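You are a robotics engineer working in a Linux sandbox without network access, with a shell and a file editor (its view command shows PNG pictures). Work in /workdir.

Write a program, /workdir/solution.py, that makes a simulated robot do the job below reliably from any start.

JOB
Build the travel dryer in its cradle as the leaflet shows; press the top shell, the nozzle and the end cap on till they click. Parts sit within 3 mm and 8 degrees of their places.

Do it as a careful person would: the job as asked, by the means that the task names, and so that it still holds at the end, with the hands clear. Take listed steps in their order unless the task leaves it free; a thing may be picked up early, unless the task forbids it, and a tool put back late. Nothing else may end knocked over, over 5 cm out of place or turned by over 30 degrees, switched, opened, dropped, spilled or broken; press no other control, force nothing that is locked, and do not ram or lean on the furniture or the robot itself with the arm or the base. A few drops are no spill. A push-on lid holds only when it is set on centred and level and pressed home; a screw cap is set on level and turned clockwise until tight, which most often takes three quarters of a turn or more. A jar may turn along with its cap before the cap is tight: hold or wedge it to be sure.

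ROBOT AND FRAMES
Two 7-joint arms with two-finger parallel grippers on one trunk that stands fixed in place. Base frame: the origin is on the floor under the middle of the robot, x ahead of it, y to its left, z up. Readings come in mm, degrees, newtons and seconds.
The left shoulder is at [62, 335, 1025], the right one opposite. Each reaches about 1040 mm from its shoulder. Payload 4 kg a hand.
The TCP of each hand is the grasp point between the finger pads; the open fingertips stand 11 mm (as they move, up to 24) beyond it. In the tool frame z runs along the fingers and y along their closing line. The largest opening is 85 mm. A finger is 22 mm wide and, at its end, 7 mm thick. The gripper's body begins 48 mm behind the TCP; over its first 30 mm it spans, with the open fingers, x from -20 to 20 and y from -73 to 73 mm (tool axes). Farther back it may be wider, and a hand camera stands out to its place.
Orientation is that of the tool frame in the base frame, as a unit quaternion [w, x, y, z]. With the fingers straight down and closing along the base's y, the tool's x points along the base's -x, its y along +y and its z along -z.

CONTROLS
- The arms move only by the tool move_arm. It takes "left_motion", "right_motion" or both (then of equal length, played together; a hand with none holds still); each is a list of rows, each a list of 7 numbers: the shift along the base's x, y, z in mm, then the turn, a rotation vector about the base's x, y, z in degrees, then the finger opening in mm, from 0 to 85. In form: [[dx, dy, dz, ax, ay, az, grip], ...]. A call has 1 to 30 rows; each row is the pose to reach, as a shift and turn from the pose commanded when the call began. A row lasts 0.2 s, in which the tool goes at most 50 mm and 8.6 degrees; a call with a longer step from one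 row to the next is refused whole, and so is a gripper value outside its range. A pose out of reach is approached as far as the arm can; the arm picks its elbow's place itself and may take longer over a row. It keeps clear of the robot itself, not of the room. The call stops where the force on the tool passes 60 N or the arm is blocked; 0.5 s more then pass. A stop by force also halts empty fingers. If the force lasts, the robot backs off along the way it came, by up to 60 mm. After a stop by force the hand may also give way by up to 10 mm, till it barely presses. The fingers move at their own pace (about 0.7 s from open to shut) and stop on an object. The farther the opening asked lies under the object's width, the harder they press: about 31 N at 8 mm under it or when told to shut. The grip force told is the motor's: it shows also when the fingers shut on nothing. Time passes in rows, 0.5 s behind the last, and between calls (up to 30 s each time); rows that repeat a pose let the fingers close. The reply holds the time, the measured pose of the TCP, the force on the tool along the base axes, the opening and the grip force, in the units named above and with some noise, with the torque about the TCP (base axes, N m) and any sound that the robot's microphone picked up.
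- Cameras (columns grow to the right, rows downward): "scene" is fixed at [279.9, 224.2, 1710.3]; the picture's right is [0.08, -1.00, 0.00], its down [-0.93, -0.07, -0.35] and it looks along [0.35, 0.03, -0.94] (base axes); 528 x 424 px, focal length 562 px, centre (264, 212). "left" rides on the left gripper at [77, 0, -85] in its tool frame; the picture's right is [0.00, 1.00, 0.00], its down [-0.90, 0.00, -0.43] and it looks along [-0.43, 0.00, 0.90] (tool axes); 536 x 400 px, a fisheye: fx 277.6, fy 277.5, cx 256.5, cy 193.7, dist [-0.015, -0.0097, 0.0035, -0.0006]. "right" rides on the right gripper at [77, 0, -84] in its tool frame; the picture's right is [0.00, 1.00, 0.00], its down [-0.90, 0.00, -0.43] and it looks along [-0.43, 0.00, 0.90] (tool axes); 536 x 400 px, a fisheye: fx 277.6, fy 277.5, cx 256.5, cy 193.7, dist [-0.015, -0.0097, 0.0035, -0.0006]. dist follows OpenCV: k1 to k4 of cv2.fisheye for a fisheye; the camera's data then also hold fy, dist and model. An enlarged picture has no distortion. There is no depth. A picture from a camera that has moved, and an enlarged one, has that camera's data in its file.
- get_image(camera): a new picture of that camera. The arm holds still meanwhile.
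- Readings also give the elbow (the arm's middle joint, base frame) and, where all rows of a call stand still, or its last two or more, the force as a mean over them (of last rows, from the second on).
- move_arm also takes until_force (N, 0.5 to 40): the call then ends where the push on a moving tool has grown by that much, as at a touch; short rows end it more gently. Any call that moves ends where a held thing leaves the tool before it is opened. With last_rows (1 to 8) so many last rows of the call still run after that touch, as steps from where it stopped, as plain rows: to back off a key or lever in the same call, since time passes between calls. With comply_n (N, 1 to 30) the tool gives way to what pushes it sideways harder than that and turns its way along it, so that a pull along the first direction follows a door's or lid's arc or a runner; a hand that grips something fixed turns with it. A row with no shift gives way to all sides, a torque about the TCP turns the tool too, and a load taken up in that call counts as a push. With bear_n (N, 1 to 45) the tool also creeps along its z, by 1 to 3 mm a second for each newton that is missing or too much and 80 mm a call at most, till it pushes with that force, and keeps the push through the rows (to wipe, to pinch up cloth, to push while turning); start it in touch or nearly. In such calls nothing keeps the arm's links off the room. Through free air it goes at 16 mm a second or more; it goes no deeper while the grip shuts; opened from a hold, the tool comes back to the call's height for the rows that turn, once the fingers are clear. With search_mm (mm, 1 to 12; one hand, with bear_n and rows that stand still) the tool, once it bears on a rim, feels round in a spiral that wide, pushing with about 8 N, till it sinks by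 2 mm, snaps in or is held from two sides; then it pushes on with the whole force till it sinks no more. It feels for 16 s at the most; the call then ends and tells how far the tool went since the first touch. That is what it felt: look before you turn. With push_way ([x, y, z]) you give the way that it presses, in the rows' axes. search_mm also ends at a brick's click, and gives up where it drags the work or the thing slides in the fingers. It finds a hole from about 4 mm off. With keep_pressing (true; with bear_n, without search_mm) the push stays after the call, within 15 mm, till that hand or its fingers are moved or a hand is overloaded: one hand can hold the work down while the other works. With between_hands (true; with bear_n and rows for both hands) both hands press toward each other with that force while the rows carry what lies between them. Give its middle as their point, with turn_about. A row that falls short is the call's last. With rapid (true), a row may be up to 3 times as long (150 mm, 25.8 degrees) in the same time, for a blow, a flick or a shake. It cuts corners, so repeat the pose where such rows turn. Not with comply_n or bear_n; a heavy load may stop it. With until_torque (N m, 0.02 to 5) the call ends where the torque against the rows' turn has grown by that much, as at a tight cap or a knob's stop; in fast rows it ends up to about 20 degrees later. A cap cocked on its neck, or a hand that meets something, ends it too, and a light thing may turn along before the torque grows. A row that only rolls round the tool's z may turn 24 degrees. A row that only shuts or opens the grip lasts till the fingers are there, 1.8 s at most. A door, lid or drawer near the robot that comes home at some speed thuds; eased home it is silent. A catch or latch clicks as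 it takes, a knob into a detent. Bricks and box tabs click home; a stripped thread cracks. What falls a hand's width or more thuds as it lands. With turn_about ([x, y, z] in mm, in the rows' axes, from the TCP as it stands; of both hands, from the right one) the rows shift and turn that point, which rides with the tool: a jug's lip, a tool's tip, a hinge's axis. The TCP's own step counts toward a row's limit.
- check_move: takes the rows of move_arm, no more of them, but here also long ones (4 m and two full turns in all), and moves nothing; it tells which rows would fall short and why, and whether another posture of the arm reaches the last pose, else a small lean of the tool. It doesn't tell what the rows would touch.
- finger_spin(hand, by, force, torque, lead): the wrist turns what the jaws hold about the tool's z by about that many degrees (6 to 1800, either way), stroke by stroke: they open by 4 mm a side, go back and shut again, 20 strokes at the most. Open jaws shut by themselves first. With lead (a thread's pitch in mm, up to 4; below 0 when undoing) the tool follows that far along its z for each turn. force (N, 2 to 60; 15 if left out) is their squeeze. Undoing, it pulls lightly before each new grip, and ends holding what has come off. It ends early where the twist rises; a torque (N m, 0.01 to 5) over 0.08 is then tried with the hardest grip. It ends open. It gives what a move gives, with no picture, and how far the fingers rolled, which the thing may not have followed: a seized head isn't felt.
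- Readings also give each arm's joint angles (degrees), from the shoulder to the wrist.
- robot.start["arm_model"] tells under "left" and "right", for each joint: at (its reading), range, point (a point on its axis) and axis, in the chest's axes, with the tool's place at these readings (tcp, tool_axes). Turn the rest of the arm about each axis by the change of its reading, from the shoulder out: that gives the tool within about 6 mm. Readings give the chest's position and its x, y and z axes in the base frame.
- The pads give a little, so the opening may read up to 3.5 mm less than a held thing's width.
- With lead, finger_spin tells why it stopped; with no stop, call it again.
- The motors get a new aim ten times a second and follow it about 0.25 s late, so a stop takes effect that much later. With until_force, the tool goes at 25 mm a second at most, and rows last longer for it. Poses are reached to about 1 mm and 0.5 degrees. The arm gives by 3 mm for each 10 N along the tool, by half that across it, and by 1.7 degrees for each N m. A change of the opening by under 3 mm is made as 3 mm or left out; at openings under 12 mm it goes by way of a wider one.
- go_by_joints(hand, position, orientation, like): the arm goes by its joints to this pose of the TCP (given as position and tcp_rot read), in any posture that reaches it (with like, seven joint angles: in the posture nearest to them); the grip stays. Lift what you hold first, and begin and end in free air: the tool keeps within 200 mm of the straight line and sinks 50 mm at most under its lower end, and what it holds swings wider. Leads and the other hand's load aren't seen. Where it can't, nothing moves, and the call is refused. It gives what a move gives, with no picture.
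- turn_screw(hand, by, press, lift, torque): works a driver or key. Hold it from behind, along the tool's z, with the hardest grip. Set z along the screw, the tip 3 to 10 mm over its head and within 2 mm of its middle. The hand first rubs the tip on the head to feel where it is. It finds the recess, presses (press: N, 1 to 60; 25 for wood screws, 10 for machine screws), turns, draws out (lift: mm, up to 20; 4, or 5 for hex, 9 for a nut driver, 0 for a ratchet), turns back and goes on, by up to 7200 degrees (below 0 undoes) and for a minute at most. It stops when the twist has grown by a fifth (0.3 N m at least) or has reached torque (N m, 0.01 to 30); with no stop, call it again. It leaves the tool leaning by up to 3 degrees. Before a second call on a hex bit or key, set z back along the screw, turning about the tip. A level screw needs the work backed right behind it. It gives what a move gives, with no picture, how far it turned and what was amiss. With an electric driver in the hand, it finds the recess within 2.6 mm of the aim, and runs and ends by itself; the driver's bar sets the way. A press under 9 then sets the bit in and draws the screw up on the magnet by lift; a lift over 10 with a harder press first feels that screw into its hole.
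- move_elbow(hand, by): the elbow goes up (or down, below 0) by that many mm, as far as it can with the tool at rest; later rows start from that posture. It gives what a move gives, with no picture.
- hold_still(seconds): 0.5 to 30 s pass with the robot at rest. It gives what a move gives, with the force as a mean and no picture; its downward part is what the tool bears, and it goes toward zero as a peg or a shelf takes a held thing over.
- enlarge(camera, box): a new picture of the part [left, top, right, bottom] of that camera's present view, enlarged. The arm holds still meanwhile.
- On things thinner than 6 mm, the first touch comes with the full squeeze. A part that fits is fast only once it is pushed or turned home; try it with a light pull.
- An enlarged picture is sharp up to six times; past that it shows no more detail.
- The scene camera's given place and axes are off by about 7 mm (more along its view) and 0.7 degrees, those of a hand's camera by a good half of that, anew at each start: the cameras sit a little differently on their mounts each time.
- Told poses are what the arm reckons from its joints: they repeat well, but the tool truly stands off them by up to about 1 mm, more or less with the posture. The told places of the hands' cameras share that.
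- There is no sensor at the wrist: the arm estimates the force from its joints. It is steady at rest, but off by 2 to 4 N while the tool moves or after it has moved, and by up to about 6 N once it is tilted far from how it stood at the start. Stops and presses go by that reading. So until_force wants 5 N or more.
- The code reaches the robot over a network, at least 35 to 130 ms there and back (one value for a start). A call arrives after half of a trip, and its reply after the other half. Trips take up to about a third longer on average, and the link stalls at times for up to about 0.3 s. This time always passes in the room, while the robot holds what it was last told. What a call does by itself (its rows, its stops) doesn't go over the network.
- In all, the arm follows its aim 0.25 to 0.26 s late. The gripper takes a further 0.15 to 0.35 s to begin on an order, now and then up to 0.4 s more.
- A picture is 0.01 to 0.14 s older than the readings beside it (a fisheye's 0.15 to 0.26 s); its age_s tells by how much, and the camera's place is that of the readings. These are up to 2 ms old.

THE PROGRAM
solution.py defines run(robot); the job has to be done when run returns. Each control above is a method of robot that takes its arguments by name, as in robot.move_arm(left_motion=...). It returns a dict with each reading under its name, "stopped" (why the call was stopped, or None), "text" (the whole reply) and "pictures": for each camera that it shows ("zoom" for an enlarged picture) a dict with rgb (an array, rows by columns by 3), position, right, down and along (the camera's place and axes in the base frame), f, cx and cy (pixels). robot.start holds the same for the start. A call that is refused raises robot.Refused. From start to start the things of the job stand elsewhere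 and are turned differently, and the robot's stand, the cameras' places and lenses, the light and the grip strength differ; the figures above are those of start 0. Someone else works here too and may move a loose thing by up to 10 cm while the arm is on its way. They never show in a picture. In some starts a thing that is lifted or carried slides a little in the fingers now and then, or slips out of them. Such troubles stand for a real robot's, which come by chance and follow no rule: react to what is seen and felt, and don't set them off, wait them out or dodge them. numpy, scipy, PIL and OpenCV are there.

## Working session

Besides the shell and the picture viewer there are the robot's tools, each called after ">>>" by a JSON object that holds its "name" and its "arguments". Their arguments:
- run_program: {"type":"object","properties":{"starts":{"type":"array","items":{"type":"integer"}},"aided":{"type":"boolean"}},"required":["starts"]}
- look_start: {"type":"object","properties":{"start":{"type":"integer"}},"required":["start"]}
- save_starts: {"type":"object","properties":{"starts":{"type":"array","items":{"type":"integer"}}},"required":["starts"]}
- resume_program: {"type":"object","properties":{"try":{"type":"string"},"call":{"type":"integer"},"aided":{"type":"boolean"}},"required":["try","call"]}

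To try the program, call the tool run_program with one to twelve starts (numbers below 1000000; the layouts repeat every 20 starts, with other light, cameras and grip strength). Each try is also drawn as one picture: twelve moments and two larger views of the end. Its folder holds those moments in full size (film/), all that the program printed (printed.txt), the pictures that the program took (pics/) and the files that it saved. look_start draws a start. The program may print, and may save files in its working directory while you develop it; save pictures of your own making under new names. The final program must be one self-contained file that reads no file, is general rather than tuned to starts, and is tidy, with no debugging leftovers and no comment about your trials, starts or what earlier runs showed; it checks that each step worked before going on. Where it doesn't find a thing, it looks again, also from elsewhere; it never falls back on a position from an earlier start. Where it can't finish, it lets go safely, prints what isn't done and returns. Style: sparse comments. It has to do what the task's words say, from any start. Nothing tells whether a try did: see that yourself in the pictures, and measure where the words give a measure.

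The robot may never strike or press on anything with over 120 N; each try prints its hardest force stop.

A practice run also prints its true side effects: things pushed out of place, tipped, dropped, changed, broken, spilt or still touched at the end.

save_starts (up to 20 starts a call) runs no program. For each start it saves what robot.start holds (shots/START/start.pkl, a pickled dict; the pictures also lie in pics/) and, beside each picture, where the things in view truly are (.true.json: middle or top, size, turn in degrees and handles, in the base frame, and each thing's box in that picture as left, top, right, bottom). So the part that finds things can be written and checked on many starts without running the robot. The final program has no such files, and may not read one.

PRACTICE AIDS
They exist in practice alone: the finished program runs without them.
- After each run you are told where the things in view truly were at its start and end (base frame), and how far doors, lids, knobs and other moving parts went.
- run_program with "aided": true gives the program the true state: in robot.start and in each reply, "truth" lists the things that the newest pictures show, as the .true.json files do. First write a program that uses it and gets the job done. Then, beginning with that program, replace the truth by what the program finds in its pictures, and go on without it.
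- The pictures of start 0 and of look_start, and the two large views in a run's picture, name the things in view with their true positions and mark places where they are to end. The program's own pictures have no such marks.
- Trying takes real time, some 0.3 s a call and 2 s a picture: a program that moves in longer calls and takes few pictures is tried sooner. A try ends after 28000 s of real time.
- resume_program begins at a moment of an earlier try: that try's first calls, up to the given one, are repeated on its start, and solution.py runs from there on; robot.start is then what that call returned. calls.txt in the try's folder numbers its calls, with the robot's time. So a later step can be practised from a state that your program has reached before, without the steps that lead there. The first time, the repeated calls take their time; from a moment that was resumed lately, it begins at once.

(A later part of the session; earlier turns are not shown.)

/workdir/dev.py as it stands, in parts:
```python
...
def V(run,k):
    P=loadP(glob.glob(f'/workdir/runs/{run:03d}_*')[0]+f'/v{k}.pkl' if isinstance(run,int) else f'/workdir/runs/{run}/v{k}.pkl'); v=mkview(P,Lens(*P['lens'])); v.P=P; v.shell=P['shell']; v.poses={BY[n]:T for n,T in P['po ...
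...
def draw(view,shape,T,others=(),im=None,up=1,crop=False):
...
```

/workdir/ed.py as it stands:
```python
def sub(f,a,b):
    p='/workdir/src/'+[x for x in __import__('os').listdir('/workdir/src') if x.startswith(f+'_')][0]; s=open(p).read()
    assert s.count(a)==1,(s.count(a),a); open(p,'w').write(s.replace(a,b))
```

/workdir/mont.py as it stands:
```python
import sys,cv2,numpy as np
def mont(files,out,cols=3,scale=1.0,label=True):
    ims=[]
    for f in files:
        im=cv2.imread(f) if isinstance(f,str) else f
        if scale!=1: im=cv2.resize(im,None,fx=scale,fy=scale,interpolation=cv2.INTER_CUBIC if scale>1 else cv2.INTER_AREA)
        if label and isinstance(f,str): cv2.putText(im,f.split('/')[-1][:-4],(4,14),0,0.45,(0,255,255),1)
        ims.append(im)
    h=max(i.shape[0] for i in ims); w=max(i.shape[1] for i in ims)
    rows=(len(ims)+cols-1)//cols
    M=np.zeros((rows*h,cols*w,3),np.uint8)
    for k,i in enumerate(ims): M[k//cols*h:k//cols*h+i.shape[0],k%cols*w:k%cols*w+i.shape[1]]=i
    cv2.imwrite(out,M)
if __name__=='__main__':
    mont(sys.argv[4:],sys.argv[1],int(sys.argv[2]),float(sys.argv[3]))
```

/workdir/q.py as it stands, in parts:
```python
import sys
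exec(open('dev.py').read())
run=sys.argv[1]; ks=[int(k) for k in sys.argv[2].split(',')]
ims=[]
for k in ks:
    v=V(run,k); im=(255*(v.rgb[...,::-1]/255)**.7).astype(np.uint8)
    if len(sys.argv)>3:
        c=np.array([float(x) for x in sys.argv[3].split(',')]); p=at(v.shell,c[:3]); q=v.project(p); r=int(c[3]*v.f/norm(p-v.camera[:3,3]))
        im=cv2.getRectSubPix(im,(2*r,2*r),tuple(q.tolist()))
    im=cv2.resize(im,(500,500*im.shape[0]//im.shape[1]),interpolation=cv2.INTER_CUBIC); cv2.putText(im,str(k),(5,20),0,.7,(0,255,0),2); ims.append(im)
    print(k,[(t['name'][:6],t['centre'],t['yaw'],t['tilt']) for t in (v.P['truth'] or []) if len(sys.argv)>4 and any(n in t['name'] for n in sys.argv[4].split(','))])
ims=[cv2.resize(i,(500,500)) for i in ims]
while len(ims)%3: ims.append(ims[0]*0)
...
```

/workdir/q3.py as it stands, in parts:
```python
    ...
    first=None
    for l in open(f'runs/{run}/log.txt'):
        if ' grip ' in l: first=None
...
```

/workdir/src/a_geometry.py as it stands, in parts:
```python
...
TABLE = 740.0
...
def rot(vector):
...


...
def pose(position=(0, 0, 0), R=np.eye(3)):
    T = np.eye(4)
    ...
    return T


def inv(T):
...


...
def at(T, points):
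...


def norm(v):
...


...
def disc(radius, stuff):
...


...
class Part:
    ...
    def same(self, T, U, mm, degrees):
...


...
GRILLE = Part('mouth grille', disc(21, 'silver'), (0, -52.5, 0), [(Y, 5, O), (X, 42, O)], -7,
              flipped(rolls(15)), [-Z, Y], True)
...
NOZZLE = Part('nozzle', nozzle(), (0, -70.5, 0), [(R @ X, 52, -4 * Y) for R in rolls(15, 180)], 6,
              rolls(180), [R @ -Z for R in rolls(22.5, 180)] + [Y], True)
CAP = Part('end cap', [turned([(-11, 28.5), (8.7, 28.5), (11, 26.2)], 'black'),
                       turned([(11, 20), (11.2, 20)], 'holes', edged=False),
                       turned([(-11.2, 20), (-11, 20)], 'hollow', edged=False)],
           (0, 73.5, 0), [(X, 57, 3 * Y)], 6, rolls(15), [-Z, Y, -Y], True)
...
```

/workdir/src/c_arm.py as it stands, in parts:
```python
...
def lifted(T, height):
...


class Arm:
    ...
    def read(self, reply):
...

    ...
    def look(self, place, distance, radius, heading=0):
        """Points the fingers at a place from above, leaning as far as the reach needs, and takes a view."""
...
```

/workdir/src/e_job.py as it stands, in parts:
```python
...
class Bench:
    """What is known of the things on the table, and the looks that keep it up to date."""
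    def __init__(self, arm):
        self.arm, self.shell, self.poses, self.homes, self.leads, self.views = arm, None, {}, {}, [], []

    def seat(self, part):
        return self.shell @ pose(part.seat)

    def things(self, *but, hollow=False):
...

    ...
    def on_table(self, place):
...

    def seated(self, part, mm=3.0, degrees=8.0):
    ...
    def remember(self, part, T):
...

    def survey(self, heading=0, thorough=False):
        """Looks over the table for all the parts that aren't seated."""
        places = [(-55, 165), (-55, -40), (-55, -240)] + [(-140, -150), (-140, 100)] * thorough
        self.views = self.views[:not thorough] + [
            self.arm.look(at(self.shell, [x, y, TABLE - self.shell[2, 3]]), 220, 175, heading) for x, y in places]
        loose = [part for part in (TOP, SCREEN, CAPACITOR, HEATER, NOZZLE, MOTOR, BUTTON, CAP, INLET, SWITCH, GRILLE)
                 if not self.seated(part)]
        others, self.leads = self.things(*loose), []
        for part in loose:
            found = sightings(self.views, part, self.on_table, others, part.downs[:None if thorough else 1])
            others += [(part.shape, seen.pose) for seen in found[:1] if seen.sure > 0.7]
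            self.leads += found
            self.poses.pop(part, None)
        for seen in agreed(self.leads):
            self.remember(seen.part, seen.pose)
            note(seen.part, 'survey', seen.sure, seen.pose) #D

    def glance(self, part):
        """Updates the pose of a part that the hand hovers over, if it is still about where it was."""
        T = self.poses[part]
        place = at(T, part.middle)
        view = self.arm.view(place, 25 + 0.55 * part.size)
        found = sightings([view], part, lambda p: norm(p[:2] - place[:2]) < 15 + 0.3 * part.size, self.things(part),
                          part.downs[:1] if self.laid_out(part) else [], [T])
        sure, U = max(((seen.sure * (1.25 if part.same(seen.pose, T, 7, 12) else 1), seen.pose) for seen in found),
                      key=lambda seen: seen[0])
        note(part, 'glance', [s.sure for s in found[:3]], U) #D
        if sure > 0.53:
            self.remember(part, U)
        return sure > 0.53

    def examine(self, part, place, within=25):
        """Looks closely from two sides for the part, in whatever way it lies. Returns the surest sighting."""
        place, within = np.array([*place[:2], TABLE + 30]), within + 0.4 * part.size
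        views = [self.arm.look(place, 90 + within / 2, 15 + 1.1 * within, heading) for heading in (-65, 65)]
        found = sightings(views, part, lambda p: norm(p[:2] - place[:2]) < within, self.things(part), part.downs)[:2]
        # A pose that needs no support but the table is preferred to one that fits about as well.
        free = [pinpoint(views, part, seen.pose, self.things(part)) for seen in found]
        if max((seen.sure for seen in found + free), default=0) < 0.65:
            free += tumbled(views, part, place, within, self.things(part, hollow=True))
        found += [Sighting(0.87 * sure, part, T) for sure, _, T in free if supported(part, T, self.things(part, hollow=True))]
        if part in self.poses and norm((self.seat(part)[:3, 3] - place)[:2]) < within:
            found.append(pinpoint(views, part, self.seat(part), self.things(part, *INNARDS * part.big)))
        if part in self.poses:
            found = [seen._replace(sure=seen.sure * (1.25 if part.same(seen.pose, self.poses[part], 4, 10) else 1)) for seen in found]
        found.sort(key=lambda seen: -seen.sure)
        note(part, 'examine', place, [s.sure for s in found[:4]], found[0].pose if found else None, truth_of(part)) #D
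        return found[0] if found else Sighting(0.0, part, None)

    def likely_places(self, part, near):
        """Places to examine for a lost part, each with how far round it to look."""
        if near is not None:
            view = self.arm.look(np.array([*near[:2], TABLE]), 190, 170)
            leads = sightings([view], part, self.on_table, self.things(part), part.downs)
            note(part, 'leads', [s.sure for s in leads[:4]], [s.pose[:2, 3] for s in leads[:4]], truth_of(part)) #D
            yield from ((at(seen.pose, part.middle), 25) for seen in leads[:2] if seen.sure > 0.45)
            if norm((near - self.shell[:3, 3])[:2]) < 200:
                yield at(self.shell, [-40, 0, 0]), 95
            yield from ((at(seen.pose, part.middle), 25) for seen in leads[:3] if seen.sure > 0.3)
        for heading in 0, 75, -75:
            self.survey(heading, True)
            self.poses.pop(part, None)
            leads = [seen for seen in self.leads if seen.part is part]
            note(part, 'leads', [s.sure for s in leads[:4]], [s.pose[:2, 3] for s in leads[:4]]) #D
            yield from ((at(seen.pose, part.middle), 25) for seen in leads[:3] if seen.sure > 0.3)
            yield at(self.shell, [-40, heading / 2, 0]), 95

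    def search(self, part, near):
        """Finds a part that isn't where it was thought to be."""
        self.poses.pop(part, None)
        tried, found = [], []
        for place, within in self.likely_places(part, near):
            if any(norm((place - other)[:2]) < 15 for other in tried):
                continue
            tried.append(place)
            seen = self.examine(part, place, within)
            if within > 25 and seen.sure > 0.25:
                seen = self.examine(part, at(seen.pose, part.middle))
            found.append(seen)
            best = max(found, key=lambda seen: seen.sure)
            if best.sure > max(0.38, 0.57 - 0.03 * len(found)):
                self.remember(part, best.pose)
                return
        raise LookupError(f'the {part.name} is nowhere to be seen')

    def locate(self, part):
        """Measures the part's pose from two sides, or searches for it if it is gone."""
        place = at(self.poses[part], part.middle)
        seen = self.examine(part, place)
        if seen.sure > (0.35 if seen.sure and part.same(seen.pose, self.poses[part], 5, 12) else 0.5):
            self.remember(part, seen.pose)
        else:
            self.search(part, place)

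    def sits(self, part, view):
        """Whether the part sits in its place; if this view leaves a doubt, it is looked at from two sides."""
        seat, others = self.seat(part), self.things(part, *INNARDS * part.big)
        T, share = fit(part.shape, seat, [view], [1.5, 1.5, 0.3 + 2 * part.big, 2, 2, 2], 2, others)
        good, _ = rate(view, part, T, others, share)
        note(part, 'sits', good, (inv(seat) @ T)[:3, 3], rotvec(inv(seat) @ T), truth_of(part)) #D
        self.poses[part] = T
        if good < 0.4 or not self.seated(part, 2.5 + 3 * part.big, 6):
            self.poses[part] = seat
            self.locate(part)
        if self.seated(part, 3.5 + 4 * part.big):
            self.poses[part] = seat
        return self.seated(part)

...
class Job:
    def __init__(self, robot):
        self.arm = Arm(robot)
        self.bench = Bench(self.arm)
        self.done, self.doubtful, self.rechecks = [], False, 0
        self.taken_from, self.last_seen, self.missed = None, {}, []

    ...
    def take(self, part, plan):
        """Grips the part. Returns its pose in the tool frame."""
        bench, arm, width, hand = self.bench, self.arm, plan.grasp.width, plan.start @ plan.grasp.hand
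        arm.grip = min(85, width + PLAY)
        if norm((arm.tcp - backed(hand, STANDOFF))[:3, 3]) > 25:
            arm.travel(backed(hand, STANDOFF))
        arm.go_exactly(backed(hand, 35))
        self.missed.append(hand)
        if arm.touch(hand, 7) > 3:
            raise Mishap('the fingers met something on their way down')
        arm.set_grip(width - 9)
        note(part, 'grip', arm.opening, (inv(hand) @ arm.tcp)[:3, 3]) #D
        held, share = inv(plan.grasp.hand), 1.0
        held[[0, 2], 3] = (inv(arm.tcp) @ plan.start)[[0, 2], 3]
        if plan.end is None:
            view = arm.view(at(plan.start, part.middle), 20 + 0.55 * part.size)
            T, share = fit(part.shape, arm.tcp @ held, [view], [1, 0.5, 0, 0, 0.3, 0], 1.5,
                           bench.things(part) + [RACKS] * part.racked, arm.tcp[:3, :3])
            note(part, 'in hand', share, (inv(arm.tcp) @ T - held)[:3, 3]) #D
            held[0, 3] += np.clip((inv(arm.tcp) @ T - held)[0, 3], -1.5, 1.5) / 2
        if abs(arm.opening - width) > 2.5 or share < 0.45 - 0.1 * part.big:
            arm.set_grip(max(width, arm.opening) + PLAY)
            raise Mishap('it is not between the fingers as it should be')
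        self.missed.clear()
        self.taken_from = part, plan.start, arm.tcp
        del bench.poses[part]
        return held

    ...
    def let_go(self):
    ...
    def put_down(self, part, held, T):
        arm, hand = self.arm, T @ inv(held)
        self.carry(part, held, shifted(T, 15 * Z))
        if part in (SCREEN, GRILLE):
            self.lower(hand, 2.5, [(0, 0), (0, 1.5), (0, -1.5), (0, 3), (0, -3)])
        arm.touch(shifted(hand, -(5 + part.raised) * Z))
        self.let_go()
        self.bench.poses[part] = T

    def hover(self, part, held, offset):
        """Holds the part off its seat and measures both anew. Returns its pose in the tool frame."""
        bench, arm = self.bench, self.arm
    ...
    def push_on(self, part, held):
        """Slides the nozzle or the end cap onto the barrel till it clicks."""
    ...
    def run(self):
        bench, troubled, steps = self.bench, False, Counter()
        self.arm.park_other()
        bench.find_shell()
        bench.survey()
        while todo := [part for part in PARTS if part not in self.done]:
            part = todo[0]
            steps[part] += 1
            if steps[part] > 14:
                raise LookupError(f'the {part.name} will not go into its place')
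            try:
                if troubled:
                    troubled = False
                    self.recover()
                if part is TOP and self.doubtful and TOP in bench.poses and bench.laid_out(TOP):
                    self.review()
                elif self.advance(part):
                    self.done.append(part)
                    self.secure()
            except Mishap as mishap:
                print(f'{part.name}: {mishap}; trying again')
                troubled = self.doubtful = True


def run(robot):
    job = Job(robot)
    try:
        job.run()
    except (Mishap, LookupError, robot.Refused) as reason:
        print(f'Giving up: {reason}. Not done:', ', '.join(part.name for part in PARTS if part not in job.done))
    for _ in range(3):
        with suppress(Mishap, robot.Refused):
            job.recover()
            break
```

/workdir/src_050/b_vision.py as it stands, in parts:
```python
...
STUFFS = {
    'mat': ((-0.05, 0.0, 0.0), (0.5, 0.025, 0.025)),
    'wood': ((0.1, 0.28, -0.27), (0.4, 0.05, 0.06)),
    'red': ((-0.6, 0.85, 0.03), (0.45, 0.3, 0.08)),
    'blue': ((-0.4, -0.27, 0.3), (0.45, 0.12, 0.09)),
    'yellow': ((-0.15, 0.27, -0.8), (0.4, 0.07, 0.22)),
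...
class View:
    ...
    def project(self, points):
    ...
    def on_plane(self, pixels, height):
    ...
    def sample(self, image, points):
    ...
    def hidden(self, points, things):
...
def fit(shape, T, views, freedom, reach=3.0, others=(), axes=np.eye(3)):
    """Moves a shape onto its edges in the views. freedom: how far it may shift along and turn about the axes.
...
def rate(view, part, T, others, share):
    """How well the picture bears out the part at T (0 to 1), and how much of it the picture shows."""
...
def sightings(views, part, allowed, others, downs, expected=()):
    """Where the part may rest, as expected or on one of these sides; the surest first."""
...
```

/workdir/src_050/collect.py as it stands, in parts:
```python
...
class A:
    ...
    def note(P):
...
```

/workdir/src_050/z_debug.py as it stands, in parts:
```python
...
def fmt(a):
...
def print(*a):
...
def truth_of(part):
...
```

```bash
cd /workdir && cp -r src src_053 && cat > e1.py <<'EOF'
from ed import sub
sub('e','''        self.arm, self.shell, self.poses, self.homes, self.leads, self.views = arm, None, {}, {}, [], []
''','''        self.arm, self.shell, self.poses, self.homes, self.leads, self.views = arm, None, {}, {}, [], []
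        self.first_views, self.first_poses = [], {}
''')
sub('e','''    def survey(self, heading=0, thorough=False):
        """Looks over the table for all the parts that aren't seated."""
        places = [(-55, 165), (-55, -40), (-55, -240)] + [(-140, -150), (-140, 100)] * thorough
        self.views = self.views[:not thorough] + [
            self.arm.look(at(self.shell, [x, y, TABLE - self.shell[2, 3]]), 220, 175, heading) for x, y in places]
''','''    def tour(self, heading=0, thorough=False):
        places = [(-55, 165), (-55, -40), (-55, -240)] + [(-140, -150), (-140, 100)] * thorough
        return [self.arm.look(at(self.shell, [x, y, TABLE - self.shell[2, 3]]), 220, 175, heading) for x, y in places]

    def survey(self, heading=0, thorough=False):
        """Looks over the table for all the parts that aren't seated."""
        self.views = self.views[:not thorough] + self.tour(heading, thorough)
''')
sub('e','''            note(seen.part, 'survey', seen.sure, seen.pose) #D
''','''            note(seen.part, 'survey', seen.sure, seen.pose) #D
        if not thorough:
            self.first_views, self.first_poses = self.views[1:], dict(self.poses)

    def turned_up(self, part):
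        """Places at which something has appeared since the first survey, each after how plainly; the plainest first."""
        moved = [(other, T) for a, b in itertools.permutations((self.first_poses, self.poses)) for other, T in a.items()
                 if other not in b or not other.same(T, b[other], 3, 8)]
        found = []
        for view, earlier in zip(self.tour(), self.first_views):
            for plain, pixel in changes(view, earlier, moved, part.size)[:3]:
                ray = view.on_plane(pixel, TABLE + np.arange(90, 0, -2))
                ray = ray[~view.hidden(ray, self.things(part, hollow=True))]
                if len(ray) > 8 and self.on_table(ray[-7]):
                    found.append((plain, ray[-7]))
        return sorted(found, key=lambda change: -change[0])
''')
sub('e','''        place, within = np.array([*place[:2], TABLE + 30]), within + 0.4 * part.size
        views = [self.arm.look(place, 90 + within / 2, 15 + 1.1 * within, heading) for heading in (-65, 65)]
''','''        aim, within = np.array([*place[:2], TABLE + 30]), within + 0.4 * part.size
        views = [self.arm.look(aim, 90 + within / 2, 15 + 1.1 * within, heading) for heading in (-65, 65)]
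''')
old=open('src/e_job.py').read()
a=old.index('    def likely_places'); b=old.index('    def locate')
new='''    def likely_places(self, part, near):
        """Places to examine for a lost part, each with how far round it to look and how much a find there counts."""
        def promising(leads, least):
            return [(at(seen.pose, part.middle), 25, 1) for seen in leads if seen.part is part and seen.sure > least][:3]

        if near is not None:
            view = self.arm.look(np.array([*near[:2], TABLE]), 190, 170)
            leads = sightings([view], part, self.on_table, self.things(part), part.downs)
            note(part, 'leads', [s.sure for s in leads[:4]], [s.pose[:2, 3] for s in leads[:4]], truth_of(part)) #D
            yield from promising(leads, 0.5)[:2]
            changed = self.turned_up(part)
            note(part, 'changes', changed[:4]) #D
            yield from ((place, 25, 1 + plain) for plain, place in changed[:3] if plain > 0.15)
            if norm((near - self.shell[:3, 3])[:2]) < 200:
                yield at(self.shell, [-40, 0, 0]), 95, 1
            yield from promising(leads, 0.3)
        for heading in 0, 75, -75:
            self.survey(heading, True)
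            self.poses.pop(part, None)
            note(part, 'leads', [(s.sure, s.pose[:2, 3]) for s in self.leads if s.part is part][:4]) #D
            yield from promising(self.leads, 0.3)
            yield at(self.shell, [-40, heading / 2, 0]), 95, 1

    def search(self, part, near):
        """Finds a part that isn't where it was thought to be."""
        self.poses.pop(part, None)
        tried, found = [], []
        for place, within, weight in self.likely_places(part, near):
            if any(norm((place - other)[:2]) < 15 and weight < counted + 0.1 for other, counted in tried):
                continue
            tried.append((place, weight))
            seen = self.examine(part, place, within)
            if within > 25 and seen.sure > 0.25:
                seen = self.examine(part, at(seen.pose, part.middle))
            if seen.sure and norm(at(seen.pose, part.middle) - place) < 5 + 0.5 * part.size:
                seen = seen._replace(sure=seen.sure * weight)
            found.append(seen)
            best = max(found, key=lambda seen: seen.sure)
            if best.sure > max(0.42, 0.57 - 0.03 * len(found)):
                self.remember(part, best.pose)
                return
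        raise LookupError(f'the {part.name} is nowhere to be seen')

'''
open('src/e_job.py','w').write(old[:a]+new+old[b:])
sub('e','''        if seen.sure > (0.35 if seen.sure and part.same(seen.pose, self.poses[part], 5, 12) else 0.5):
''','''        if seen.sure > (0.3 if seen.sure and part.same(seen.pose, self.poses[part], 6, 12) else 0.5):
''')
sub('e','''        if self.seated(part, 3.5 + 4 * part.big):
            self.poses[part] = seat
''','''        # Nothing can lie below its seat, so such a reading only shows that heights are hard to see.
        if part.same(lifted(self.poses[part], seat[2, 3]), seat, 3.5 + 4 * part.big, 12):
            self.poses[part] = seat
''')
sub('e','''        self.missed.clear()
        self.taken_from''','''        self.taken_from''')
sub('e','''        self.let_go()
        self.bench.poses[part] = T

    def hover''','''        self.let_go()
        self.bench.poses[part] = T
        self.missed.pop()

    def hover''')
sub('e','''                    self.done.append(part)
''','''                    self.done.append(part)
                    self.missed.clear()
''')
sub('e','''    except (Mishap, LookupError, robot.Refused) as reason:''','''    except Exception as reason:''')
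EOF
python3 e1.py; cat tp.py | head -60
```

```text
import sys,time,json
exec(open('dev.py').read())
rng=np.random.default_rng(int(sys.argv[1]))
class FA:
    stance=np.zeros(7)
    def can_follow(s,ps): return all(map(in_reach,ps))
runs=['041_start3','041_start5','041_start36','041_start22','041_start28','041_start34']
stats=Counter()
for it in range(int(sys.argv[2])):
    run=runs[it%6]; v=V(run,7); job=Job.__new__(Job); job.arm=FA(); job.missed=[]; b=job.bench=Bench(job.arm); b.shell=v.shell; b.poses=dict(V(run,5).poses or V(run,6).poses or v.poses); b.views=[V(run,k) for k in (1,3,4)]
    for p in list(b.poses): b.remember(p,b.poses[p])
    part=PARTS[rng.integers(11)] if len(sys.argv)<4 else [SCREEN,GRILLE,NOZZLE,CAP][rng.integers(4)]
    if part is TOP or part not in b.poses: continue
    for p in PARTS[:PARTS.index(part)]: b.poses[p]=b.seat(p)
    p0=b.poses[part][:3,3]; down=part.alike[rng.integers(len(part.alike))]@part.downs[rng.integers(len(part.downs))]
    for _ in range(200):
        place=p0+(b.seat(part)[:3,3]-p0)*rng.random()+rng.normal(0,25,3)
        T=part.resting(down,rng.random()*360,place)
        if clearance(at(T,part.cloud),b.obstacles(part))>0.5 and clearance(np.array([T[:3,3]+Z*z for z in range(0,50,4)]),b.things(part))>0: break
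    else: continue
    b.poses[part]=T; out=[]; t=time.time(); c=clearance(at(T,part.cloud),b.obstacles(part),60)
    for step in range(8):
        plan=job.plan(part)
        if plan is None:
            d=next(drag_plans(part,b.poses[part],b.obstacles(part)),None)
            if d is None: out.append('STUCK'); break
            out.append('drag'); b.poses[part]=shifted(b.poses[part],d[1])
        elif plan.end is None: out.append('seat'); break
        else: out.append('move'); b.poses[part]=plan.end
    stats[len(out),out[-1]]+=1
    if len(out)>3 or out[-1]!='seat' or 'drag' in out or time.time()-t>15: print(run,part.name,down.round(1),at(inv(b.shell),T[:3,3]).round(),round(c),' '.join(out),round(time.time()-t),'s',flush=True)
print(stats)
```

```bash
cd /workdir && cat > e2.py <<'EOF'
from ed import sub
sub('e','''        self.missed.pop()
''','''        self.missed.clear()
''')
sub('e','''                    self.done.append(part)
                    self.missed.clear()
''','''                    self.done.append(part)
''')
sub('e','''            return False
        if part in (NOZZLE, CAP):
            self.push_on(part, held)
''','''            return False
        self.missed.clear()
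        if part in (NOZZLE, CAP):
            self.push_on(part, held)
''')
sub('e','''        self.taken_from = part, bench.homes[part], bench.homes[part] @ inv(held)
''','''        self.taken_from = part, bench.homes[part], bench.homes[part] @ inv(held)
        self.missed.clear()
''')
EOF
python3 e2.py
cat > t1.py <<'EOF'
exec(open('dev.py').read())
import time
run='053_start41'
vs=[V(run,k) for k in (17,18,19)]
class FA: pass
b=Bench(FA()); b.shell=vs[0].shell; b.first_views=[V(run,k) for k in (3,4,5)]; b.first_poses=dict(V(run,6).poses); b.poses=dict(V(run,12).poses); b.poses.pop(GRILLE,None)
b.tour=lambda: vs
t=time.time(); ch=b.turned_up(GRILLE); print(ch,time.time()-t)
ex=[V(run,13),V(run,14)]
it=iter(ex); b.arm.look=lambda *a: next(it)
s=b.examine(GRILLE,ch[0][1]); print(s.sure,s.pose,time.time()-t)
EOF
python3 t1.py; (timeout 560 python3 tp.py 1 200 > tp1.txt 2>&1 &) ; timeout 540 python3 tp.py 2 120 r > tp2.txt 2>&1; cat tp1.txt tp2.txt
```

```text
[(np.float32(0.83231163), array([743.36, 220.03, 778.  ])), (np.float32(0.41367808), array([727.97, 238.48, 788.  ])), (np.float32(0.40966126), array([738.81, 313.47, 778.  ])), (np.float32(0.34330755), array([730.01, 279.58, 786.  ])), (np.float32(0.33598262), array([759.59, 240.09, 786.  ])), (np.float32(0.17736593), array([642.33, 239.68, 798.  ])), (np.float32(0.124666646), array([ 836.01, -124.72,  754.  ])), (np.float32(0.1136499), array([ 836.53, -155.81,  754.  ])), (np.float32(0.10283497), array([836.89, -79.59, 754.  ]))] 0.25194668769836426
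0.2622189913412391 [[ -0.9    0.02   0.44 742.66]
 [  0.2    0.91   0.37 219.56]
 [ -0.39   0.42  -0.82 781.3 ]
 [  0.     0.     0.     1.  ]] 12.949357748031616
041_start3 cold shot button [0. 1. 0.] [-77. -14. -35.] 4 drag move seat 4 s
041_start28 cold shot button [0. 1. 0.] [ 64.  14. -35.] 19 drag move move seat 3 s
041_start5 capacitor [0. 1. 0.] [-74.  -8. -34.] 7 drag move move seat 6 s
041_start34 capacitor [-0.  0.  1.] [-37.  -5. -35.] 5 STUCK 6 s
041_start28 cold shot button [0. 1. 0.] [ 49.  29. -35.] 3 drag drag move move seat 6 s
041_start22 cord inlet [ 0.  0. -1.] [ 37.  -1. -35.] 6 STUCK 3 s
041_start34 capacitor [-0.  0.  1.] [-53. -12. -35.] 11 drag seat 3 s
041_start22 cord inlet [0. 0. 1.] [ 29. -17. -35.] 2 STUCK 4 s
041_start34 capacitor [-1.  0.  0.] [ 43.  11. -39.] 12 drag move move seat 5 s
041_start22 mouth grille [-0. -1. -0.] [-40. -10. -43.] 4 STUCK 8 s
041_start28 mouth grille [0. 1. 0.] [-70.  40. -43.] 2 drag move seat 7 s
041_start34 mouth grille [-0.5  0.  -0.9] [-41. -21. -24.] 2 drag seat 36 s
041_start3 mouth grille [0. 1. 0.] [-50. -14. -43.] 2 drag move seat 7 s
041_start36 mouth grille [-0.9  0.   0.5] [-66.  43. -24.] 5 move seat 23 s
Counter({(2, 'seat'): 63, (1, 'seat'): 40, (3, 'seat'): 16, (1, 'STUCK'): 1})
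```

```bash
cd /workdir && cat tp1.txt | tail -3; python3 q.py 053_start41 13,14,18 0,-26,5,45 grille
```

```text
041_start22 cord inlet [0. 0. 1.] [ 29. -17. -35.] 2 STUCK 4 s
041_start34 capacitor [-1.  0.  0.] [ 43.  11. -39.] 12 drag move move seat 5 s
041_start34 mouth grille [0. 1. 0.] [-70.  46. -43.] 2 drag move move seat 10 s
13 [('mouth ', [743.0, 217.0, 789.0], 177.0, 92)]
14 [('mouth ', [743.0, 217.0, 789.0], 177.0, 92)]
18 [('mouth ', [743.0, 217.0, 789.0], 177.0, 92)]
```

View /workdir/v/q.png

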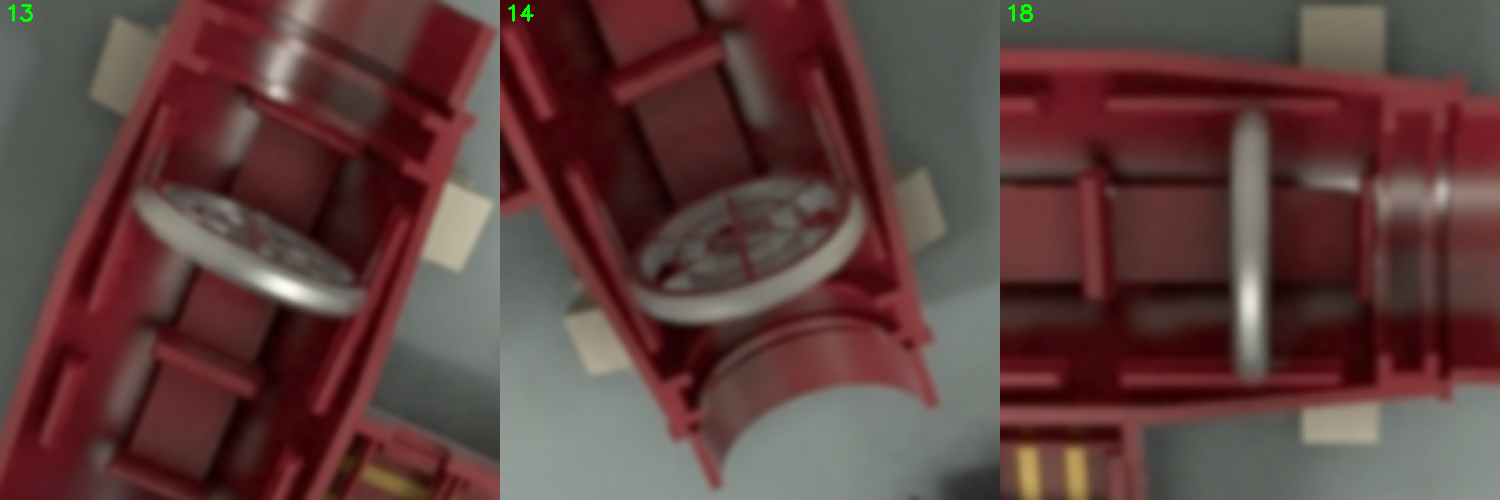

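```bash
cd /workdir && cat > t2.py <<'EOF'
exec(open('dev.py').read())
run='053_start41'
T=pose([743,217,787],rot(Z*-3)@rot(X*0))
for k in 13,14:
    v=V(run,k)
    pts=at(T,GRILLE.shape[0].spots); c=v.sample(v.colours,pts[None])[0]
    print(np.percentile(c,[10,30,50,70,90],axis=0))
    sp=at(v.shell,np.array([[x,y,-22] for x in range(-15,16,5) for y in range(-10,40,4)])); c=v.sample(v.colours,sp[None])[0]
    print('shell',np.percentile(c,[5,10,30,50,70,90],axis=0))
EOF
python3 t2.py
```

```text
[[-0.92  0.1  -0.05]
 [-0.65  0.14 -0.04]
 [-0.5   0.18 -0.03]
 [-0.26  0.25 -0.02]
 [-0.1   0.33 -0.01]]
shell [[-2.2   0.53 -0.04]
 [-1.93  0.6  -0.01]
 [-1.55  0.74  0.01]
 [-1.27  0.86  0.03]
 [-1.15  0.94  0.05]
 [-1.    1.07  0.07]]
[[-1.29  0.17 -0.05]
 [-0.99  0.21 -0.04]
 [-0.8   0.26 -0.03]
 [-0.74  0.41 -0.03]
 [-0.69  0.65  0.  ]]
shell [[-2.07  0.46 -0.04]
 [-1.93  0.49 -0.03]
 [-1.43  0.81  0.01]
 [-1.14  1.01  0.04]
 [-1.06  1.16  0.08]
 [-0.88  1.26  0.13]]
```

```bash
cd /workdir && cat > e3.py <<'EOF'
from ed import sub
sub('b','''        odds = {name: (1 + (((self.colours - np.float32(mean)) / np.float32(spread)) ** 2).sum(2) / 5) ** -4
                for name, (mean, spread) in STUFFS.items()}
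        best = np.maximum(np.max(list(odds.values()), 0), 1e-3)
        maps = {name: (value / best) ** 0.7 for name, value in odds.items()}
        for name in 'cream', 'silver':
            maps[name] = np.maximum(maps[name], 0.7 * maps['white'])
''','''        def odds(mean, spread):
            return (1 + (((self.colours - np.float32(mean)) / np.float32(spread)) ** 2).sum(2) / 5) ** -4

        maps = {name: odds(*colour) for name, colour in STUFFS.items()}
        best = np.maximum(np.max(list(maps.values()), 0), 1e-3)
        maps = {name: (value / best) ** 0.7 for name, value in maps.items()}
        for name in 'cream', 'silver':
            maps[name] = np.maximum(maps[name], 0.7 * maps['white'])
        maps['steel'] = np.maximum(maps['silver'], 0.9 * np.minimum(1, odds(*MIRRORED_SHELL) / best))
''')
sub('b','''TINTS =''','''MIRRORED_SHELL = (-0.6, 0.24, -0.035), (0.4, 0.1, 0.03)
TINTS =''')
sub('a',"disc(21, 'silver')","disc(21, 'steel')")
EOF
python3 e3.py; python3 t1.py | tail -4
cat > t3.py <<'EOF'
exec(open('dev.py').read())
import re
for f in sorted(glob.glob('runs/053_*/log.txt')):
    run=f.split('/')[1]; out=[]
    for l in open(f):
        m=re.match(r'\S+ \S+ p(\d+) mouth grille (sits|glance|survey) \[?([\d.]+)',l)
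        if not m: continue
        k=int(m[1]); v=V(run,k); b=Bench(None); b.shell=v.shell; b.poses=v.poses
        if m[2]=='sits':
            T,share=fit(GRILLE.shape,b.seat(GRILLE),[v],[1.5,1.5,.3,2,2,2],2,b.things(GRILLE)); out.append(('sits',m[3],round(rate(v,GRILLE,T,b.things(GRILLE),share)[0],2)))
        elif m[2]=='survey' and k<8:
            w=V(run,k+1); b.poses=w.poses; vs=[V(run,j) for j in (k-2,k-1,k)]
            fs=sightings(vs,GRILLE,b.on_table,b.things(GRILLE),GRILLE.downs); out.append(('survey',m[3],[(round(s.sure,2),int(norm(s.pose[:3,3]-w.poses[GRILLE][:3,3]))) for s in fs[:3]]))
    print(run,fmt(out) if 0 else str(out).replace('np.float64','').replace('np.float32',''))
EOF
python3 t3.py
```

```text
0.5508964113484172 [[ -0.28  -0.01   0.96 743.17]
 [ -0.03  -1.    -0.02 216.77]
 [  0.96  -0.03   0.28 787.52]
 [  0.     0.     0.     1.  ]] 3.5169718265533447
053_start40 [('survey', '0.63', [((0.64), 0), ((0.52), 448), ((0.44), 374)]), ('sits', '0.63', (0.63))]
053_start41 [('survey', '0.57', [((0.56), 0), ((0.46), 357), ((0.43), 356)])]
053_start42 [('survey', '0.61', [((0.63), 0), ((0.47), 171), ((0.44), 437)]), ('sits', '0.80', (0.82)), ('sits', '0.39', (0.75))]
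053_start44 [('survey', '0.62', [((0.63), 0), ((0.44), 283), ((0.36), 389)]), ('sits', '0.74', (0.76)), ('sits', '0.38', (0.71))]
053_start46 [('survey', '0.63', [((0.62), 0), ((0.54), 269), ((0.48), 452)]), ('sits', '0.57', (0.67)), ('sits', '0.37', (0.74))]
053_start49 [('survey', '0.59', [((0.65), 2), ((0.54), 447), ((0.51), 271)]), ('sits', '0.55', (0.72)), ('sits', '0.33', (0.68)), ('sits', '0.31', (0.71))]
053_start50 []
053_start51 []
053_start52 [('survey', '0.60', [((0.67), 2), ((0.31), 352), ((0.25), 255)]), ('sits', '0.57', (0.67)), ('sits', '0.32', (0.69))]
053_start53 [('survey', '0.58', [((0.59), 0), ((0.43), 379), ((0.35), 180)]), ('sits', '0.63', (0.65)), ('sits', '0.40', (0.74)), ('sits', '0.41', (0.74))]
053_start57 [('survey', '0.57', [((0.6), 443), ((0.56), 0), ((0.52), 266)]), ('sits', '0.72', (0.74)), ('sits', '0.46', (0.71))]
053_start59 [('survey', '0.55', [((0.58), 0), ((0.53), 3), ((0.48), 456)]), ('sits', '0.74', (0.76)), ('sits', '0.33', (0.72))]
```

```bash
cd /workdir && cat > t4.py <<'EOF'
exec(open('dev.py').read())
import re
ims=[]
for n in 57,46,49,40,59,42:
    run=f'053_start{n}'
    k=[int(m[1]) for l in open(f'runs/{run}/log.txt') if (m:=re.match(r'\S+ \S+ p(\d+) mouth grille survey',l))][0]
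    w=V(run,k+1); b=Bench(None); b.shell=w.shell; b.poses=w.poses; vs=[V(run,j) for j in (k-2,k-1,k)]
    out=[]
    for stuff in 'silver','steel':
        GRILLE.shape[0].stuff=stuff
        fs=sightings(vs,GRILLE,b.on_table,b.things(GRILLE),GRILLE.downs[:1]); out.append([(round(float(s.sure),2),int(norm(s.pose[:3,3]-w.poses[GRILLE][:3,3]))) for s in fs[:3]])
    print(n,out)
    for s in [s for s in fs if norm(s.pose[:3,3]-w.poses[GRILLE][:3,3])>10][:2]:
        v=min(vs,key=lambda v:norm(v.project(s.pose[:3,3])-np.array(v.rgb.shape[1::-1])/2))
        im=draw(v,GRILLE.shape,s.pose,None,up=3,crop=250); cv2.putText(im,f'{n} {s.sure:.2f}',(5,20),0,.6,(0,255,255),2); ims.append(im)
while len(ims)%6: ims.append(ims[0]*0)
cv2.imwrite('v/q.png',np.vstack([np.hstack(ims[i:i+6]) for i in range(0,len(ims),6)]))
EOF
python3 t4.py
```

```text
57 [[(0.6, 443), (0.6, 268), (0.56, 0)], [(0.6, 443), (0.56, 0), (0.52, 266)]]
46 [[(0.62, 0), (0.54, 269), (0.48, 452)], [(0.62, 0), (0.54, 269), (0.48, 452)]]
49 [[(0.65, 2), (0.53, 447), (0.51, 271)], [(0.65, 2), (0.54, 447), (0.51, 271)]]
40 [[(0.64, 0), (0.52, 448), (0.48, 271)], [(0.64, 0), (0.52, 448), (0.44, 374)]]
59 [[(0.57, 0), (0.52, 3), (0.44, 271)], [(0.58, 0), (0.53, 3), (0.48, 456)]]
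42 [[(0.63, 0), (0.47, 171), (0.44, 437)], [(0.63, 0), (0.47, 171), (0.44, 437)]]
```

View /workdir/v/q.png

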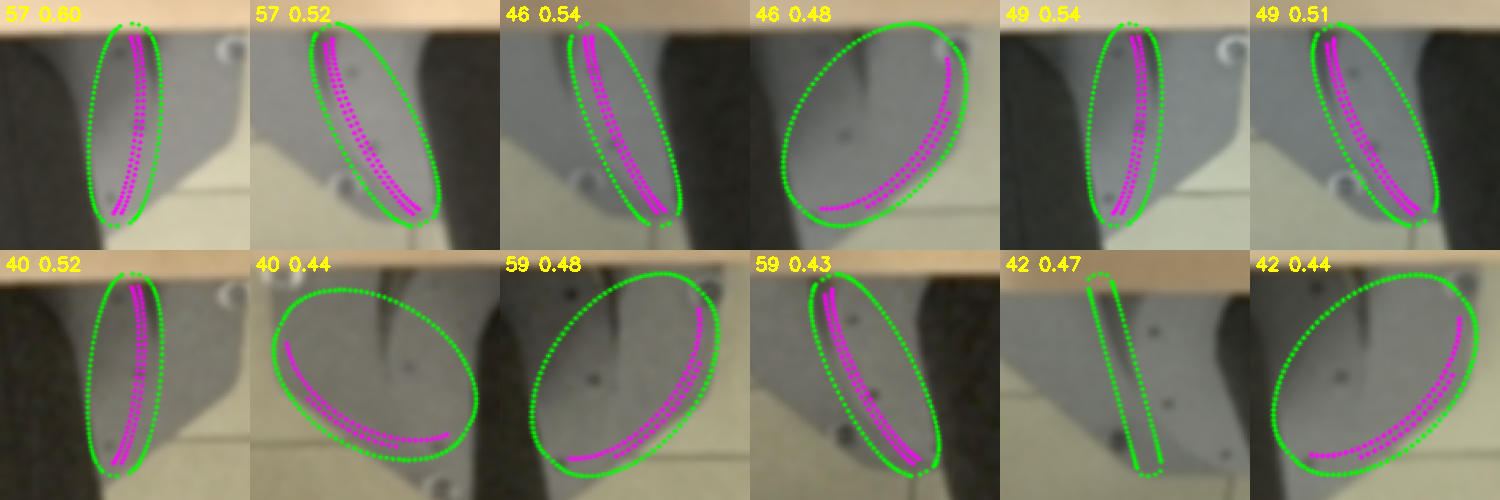

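```bash
cd /workdir && cat > t5.py <<'EOF'
exec(open('dev.py').read())
for n in 57,46,49,40,59,42,44,52,53:
    run=f'053_start{n}'; out=[]
    for k in 3,4,5:
        v=V(run,k); xs=np.arange(-260,-100,2.)
        y0={3:165,4:-40,5:-240}[k]
        pts=at(v.shell,np.array([[[x,y0+dy,TABLE-v.shell[2,3]] for x in xs] for dy in range(-60,61,10)]))
        w=v.sample(v.stuff['wood'],pts).mean(0); m=v.sample(v.stuff['mat'],pts).mean(0)
        out.append((xs[w>.6].min() if (w>.6).any() else None, xs[w>.6].max() if (w>.6).any() else None))
    w=V(run,6)
    print(n,v.shell[:3,3].round(),out, min(at(inv(w.shell),T[:3,3])[0] for T in w.poses.values()).round())
EOF
python3 t5.py | sed 's/np.float64//g'
```

```text
57 [743. 294. 785.] [((-218.0), (-200.0)), ((-218.0), (-200.0)), ((-218.0), (-198.0))] -181.0
46 [743. 293. 785.] [((-222.0), (-202.0)), ((-220.0), (-200.0)), ((-218.0), (-200.0))] -185.0
49 [743. 292. 785.] [((-220.0), (-200.0)), ((-220.0), (-200.0)), ((-220.0), (-200.0))] -175.0
40 [745. 293. 785.] [((-220.0), (-200.0)), ((-218.0), (-200.0)), ((-220.0), (-200.0))] -172.0
59 [744. 292. 785.] [((-220.0), (-200.0)), ((-220.0), (-200.0)), ((-220.0), (-198.0))] -182.0
42 [743. 241. 785.] [((-220.0), (-202.0)), ((-218.0), (-198.0)), ((-218.0), (-198.0))] -186.0
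44 [743. 343. 785.] [((-220.0), (-200.0)), ((-218.0), (-200.0)), ((-220.0), (-200.0))] -182.0
52 [743. 292. 785.] [((-220.0), (-200.0)), ((-220.0), (-200.0)), ((-222.0), (-200.0))] -189.0
53 [743. 242. 785.] [((-220.0), (-200.0)), ((-220.0), (-200.0)), ((-222.0), (-200.0))] -174.0
```

```bash
cd /workdir && python3 - <<'EOF'
from ed import sub
sub('e','return -230 < x < 130','return -210 < x < 130')
EOF
grep -vE "refit|short|push|pull| in hand|slid|grip " runs/053_start42/log.txt | sed -n 1,75p | cut -c1-210
```

```text
0s c0 p0 will drop [switch block cord inlet]
16s c6 p2 shell 0.63 0.81 T[743.3 241.5 785.3][0.00 -0.00 -0.45]
22s c12 p5 capacitor survey 0.84 T[557.6 235.0 750.5][-0.00 -0.00 142.9]
22s c12 p5 nozzle survey 0.78 T[599.5 374.5 766.0][0.37 0.45 -0.40]
22s c12 p5 cold shot button survey 0.76 T[580.4 -23.5 750.5][-0.00 -0.00 11.4]
22s c12 p5 heater survey 0.75 T[757.8 363.9 760.0][-0.00 0.00 -4.6]
22s c12 p5 end cap survey 0.74 T[597.9 460.0 768.5][0.48 -0.05 -2.3]
22s c12 p5 intake screen survey 0.74 T[684.4 448.5 763.5][-0.19 0.01 -1.4]
22s c12 p5 cord inlet survey 0.73 T[819.1 234.1 750.5][-0.00 0.00 24.0]
22s c12 p5 top shell survey 0.69 T[785.8 70.5 749.0][0.08 -1.2 3.6]
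22s c12 p5 mouth grille survey 0.61 T[685.5 370.4 761.0][1.2 0.01 -0.92]
22s c12 p5 fan motor survey 0.59 T[826.8 473.5 760.0][-0.00 -0.00 4.6]
22s c12 p5 switch block survey 0.53 T[859.9 40.1 750.5][-0.00 -0.00 89.5]
22s c13 p5 intake screen take [684.4 448.5 794.9 -1.4 0.00 -0.00 0.00] put [743.7 295.9 816.7 -0.45 0.00 -0.00 0.00] 5 True
54s c16 p6 intake screen glance [0.95] T[683.1 449.0 763.5][0.08 -0.01 -0.36]
54s c17 p6 intake screen take [683.1 449.0 794.9 -0.36 0.00 -0.00 0.00] put [743.7 295.9 816.7 -0.45 0.00 -0.00 0.00] 5 True
72s c32 p9 intake screen sits 0.79 [1.1 -0.88 0.16] [-0.68 0.02 0.63] TRUE [743, 297, 786] 11 90
72s c33 p9 mouth grille take [685.5 370.4 792.4 -0.92 0.00 -0.00 0.00] put [743.0 189.4 816.7 -0.30 0.00 -0.00 0.00] 5 True
75s c36 p10 mouth grille glance [0.87] T[683.1 368.9 761.0][0.68 -0.02 -0.60]
75s c37 p10 mouth grille take [683.1 368.9 792.4 -0.60 0.00 -0.00 0.00] put [743.0 189.4 816.7 -0.30 0.00 -0.00 0.00] 5 True
93s c52 p13 mouth grille sits 0.80 [-0.67 -1.2 0.02] [0.88 0.20 0.12] TRUE [743, 190, 786] 15 91
93s c53 p13 heater take [757.8 363.9 783.7 85.4 -0.00 0.00 0.00] put [743.7 220.5 809.0 89.6 0.00 -0.00 0.00] 40 True
97s c56 p14 heater glance [0.59 0.34] T[757.5 364.8 760.0][-0.00 0.00 -4.5]
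97s c57 p14 heater take [757.5 364.8 783.7 85.5 -0.00 0.00 0.00] put [743.7 220.5 809.0 89.6 0.00 -0.00 0.00] 40 True
117s c74 p17 heater sits 0.65 [0.08 -0.04 0.19] [1.1 0.04 -0.27] TRUE [743, 221, 786] 85 90
117s c75 p17 fan motor take [821.8 481.3 776.3 4.6 1.2 -15.0 0.00] put [735.7 460.3 776.3 0.00 0.00 -15.0 0.00] 38.5 False
123s c79 p18 fan motor glance [0.76 0.76 0.32] T[827.0 472.2 760.0][-0.00 -0.00 4.8]
123s c80 p18 fan motor take [821.9 480.0 776.3 4.8 1.2 -14.9 0.00] put [735.7 460.3 776.3 0.00 0.00 -15.0 0.00] 38.5 False
139s c91 p18 fan motor take [740.0 452.1 783.7 90.0 0.00 -0.00 0.00] put [743.6 260.0 809.0 89.6 0.00 -0.00 0.00] 40 True
145s c95 p19 fan motor glance [0.66 0.66] T[739.7 453.8 760.0][-0.00 -0.00 0.14]
145s c96 p19 fan motor take [739.7 453.8 783.7 90.1 -0.00 -0.00 0.00] put [743.6 260.0 809.0 89.6 0.00 -0.00 0.00] 40 True
165s c113 p22 fan motor sits 0.51 [-0.05 -1.8 0.08] [1.4 -0.37 0.50] TRUE [743, 268, 786] -97 90
178s c119 p24 switch block examine [859.9 40.1 770.0] [0.34 0.33 0.32 0.31] T[855.7 84.0 764.0][56.6 -81.7 -53.6] TRUE [570, 87, 750] 125 0
206s c121 p25 switch block leads [0.34 0.31 0.08 0.07] [[861.4 157.4] [862.7 -150.0] [859.3 -169.3] [861.8 -168.4]] TRUE [570, 87, 750] 125 0
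215s c125 p27 switch block examine [861.4 157.4 770.0] [0.28 0.22 0.22 0.21] T[858.0 158.8 771.2][79.5 73.8 67.9] TRUE [570, 87, 750] 125 0
269s c143 p32 nozzle survey 0.77 T[597.7 374.9 766.0][0.36 -3.2 -1.5]
269s c143 p32 cold shot button survey 0.77 T[580.9 -22.6 750.5][-0.00 -0.00 10.7]
269s c143 p32 capacitor survey 0.75 T[557.7 234.9 750.5][0.00 -0.00 142.2]
269s c143 p32 cord inlet survey 0.73 T[819.0 234.1 750.5][0.00 0.00 24.4]
269s c143 p32 end cap survey 0.70 T[597.0 460.6 768.5][0.92 -0.00 -2.4]
269s c143 p32 top shell survey 0.67 T[785.6 71.3 748.4][0.17 -0.99 3.7]
269s c143 p32 switch block survey 0.62 T[576.0 83.5 750.5][0.00 -0.00 -146.0]
269s c143 p32 switch block leads [0.62 0.60 0.52 0.52] [[576.0 83.5] [860.2 416.1] [574.3 82.3] [859.6 243.1]]
306s c147 p34 switch block examine [576.0 83.5 770.0] [0.84 0.44] T[573.7 80.7 750.5][0.00 0.00 -146.2] TRUE [570, 87, 750] 125 0
306s c148 p34 switch block take [573.7 80.7 774.9 -56.2 0.00 0.00 -0.00] put [671.4 256.2 808.8 89.5 0.00 -0.00 0.00] 34 True
316s c151 p35 switch block glance [0.84 0.42 0.34] T[573.7 80.5 750.5][0.00 0.00 -145.9]
316s c152 p35 switch block take [573.7 80.5 774.9 -55.9 0.00 0.00 -0.00] put [671.4 256.2 808.8 89.5 0.00 -0.00 0.00] 34 True
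327s c161 p36 DROP switch block 0.15 switch [585, 109, 750] 153 0
327s c161 p36 PRINT switch block: it slipped from the fingers; trying again
331s c165 p37 switch block leads [0.72 0.43 0.43 0.42] [[590.2 105.1] [590.3 106.3] [590.3 106.3] [591.7 101.1]] TRUE [585, 109, 750] 153 0
340s c169 p39 switch block examine [590.2 105.1 770.0] [0.83 0.43] T[590.6 107.4 750.5][-0.00 0.00 -117.0] TRUE [585, 109, 750] 153 0
340s c170 p39 switch block take [590.6 107.4 774.9 -27.0 0.00 0.00 -0.00] put [671.4 256.2 808.8 89.5 0.00 -0.00 0.00] 34 True
348s c173 p40 switch block glance [0.84 0.39 0.38] T[590.5 105.7 750.5][-0.00 0.00 -117.3]
348s c174 p40 switch block take [590.5 105.7 774.9 -27.3 0.00 0.00 -0.00] put [671.4 256.2 808.8 89.5 0.00 -0.00 0.00] 34 True
368s c189 p43 switch block sits 0.94 [0.71 -0.02 0.49] [-1.6 -1.2 0.19] TRUE [671, 250, 785] -91 0
368s c190 p43 cold shot button take [582.0 -28.5 775.1 10.7 -0.00 -0.00 0.00] put [699.8 250.1 809.0 -0.75 0.00 -0.00 0.00] 32 True
373s c194 p44 cold shot button glance [0.89 0.41 0.41] T[578.5 -23.2 750.5][-0.00 0.00 11.9]
373s c195 p44 cold shot button take [579.7 -29.1 775.1 11.9 -0.00 0.00 0.00] put [699.8 250.1 809.0 -0.75 0.00 -0.00 0.00] 32 True
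393s c212 p47 cold shot button sits 0.86 [-0.43 -0.09 -0.07] [-1.4 1.6 0.30] TRUE [700, 251, 785] -90 0
393s c213 p47 cord inlet take [814.7 232.2 768.0 -155.6 6.2 -13.7 0.00] put [717.8 134.4 768.0 -150.0 7.5 -13.0 0.00] 24 False
401s c218 p48 cord inlet glance [0.64 0.49 0.39] T[813.4 231.8 750.5][-0.00 -0.00 23.4]
401s c219 p48 cord inlet take [809.1 229.9 768.0 -156.6 6.0 -13.8 0.00] put [717.8 134.4 768.0 -150.0 7.5 -13.0 0.00] 24 False
416s c229 p48 DROP cord inlet 0.48 cord i [826, 104, 748] 124 90
416s c229 p48 PRINT cord inlet: it slipped from the fingers; trying again
424s c234 p49 cord inlet leads [0.65 0.62 0.58 0.57] [[826.1 102.8] [826.1 102.8] [824.5 98.6] [824.5 98.6]] TRUE [826, 104, 748] 124 90
433s c238 p51 cord inlet examine [826.1 102.8 770.0] [0.53 0.53 0.51 0.50] T[825.1 101.6 750.6][159.0 -84.4 0.00] TRUE [826, 104, 748] 124 90
455s c242 p53 cord inlet examine [702.8 241.9 770.0] [0.50 0.46 0.45 0.40] T[668.3 271.8 752.0][89.9 -4.9 -4.9] TRUE [826, 104, 748] 124 90
477s c246 p55 cord inlet examine [668.3 271.8 770.0] [0.54 0.53 0.46 0.43] T[661.2 276.1 752.0][-74.8 -59.9 59.9] TRUE [826, 104, 748] 124 90
477s c247 p55 cord inlet drag [664.5 298.9 780.6 -0.00 -45.0 0.00 0.00] [20.0 34.6 0.00]
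529s c258 p57 cord inlet examine [681.2 310.8 770.0] [0.33 0.28 0.28 0.27] T[698.2 278.4 774.9][-128.2 -112.8 56.7] TRUE [826, 104, 748] 124 90
562s c260 p58 cord inlet leads [0.53 0.52 0.45 0.37] [[693.5 279.9] [692.0 279.4] [698.3 279.6] [671.3 278.3]] TRUE [826, 104, 748] 124 90
571s c264 p60 cord inlet examine [693.5 279.9 770.0] [0.51 0.50 0.40 0.39] T[661.9 275.3 752.0][62.8 -78.5 -78.5] TRUE [826, 104, 748] 124 90
610s c268 p62 cord inlet examine [702.8 241.9 770.0] [0.58 0.54 0.43 0.43] T[667.5 271.7 752.0][89.8 -7.8 -7.8] TRUE [826, 104, 748] 124 90
648s c272 p64 cord inlet examine [667.5 271.7 770.0] [0.55 0.53 0.45 0.37] T[661.9 272.8 748.0][60.1 -74.7 60.1] TRUE [826, 104, 748] 124 90
687s c276 p66 cord inlet examine [661.9 272.8 770.0] [0.68 0.66 0.53 0.43] T[661.7 272.8 748.0][59.7 -74.9 59.7] TRUE [826, 104, 748] 124 90
```

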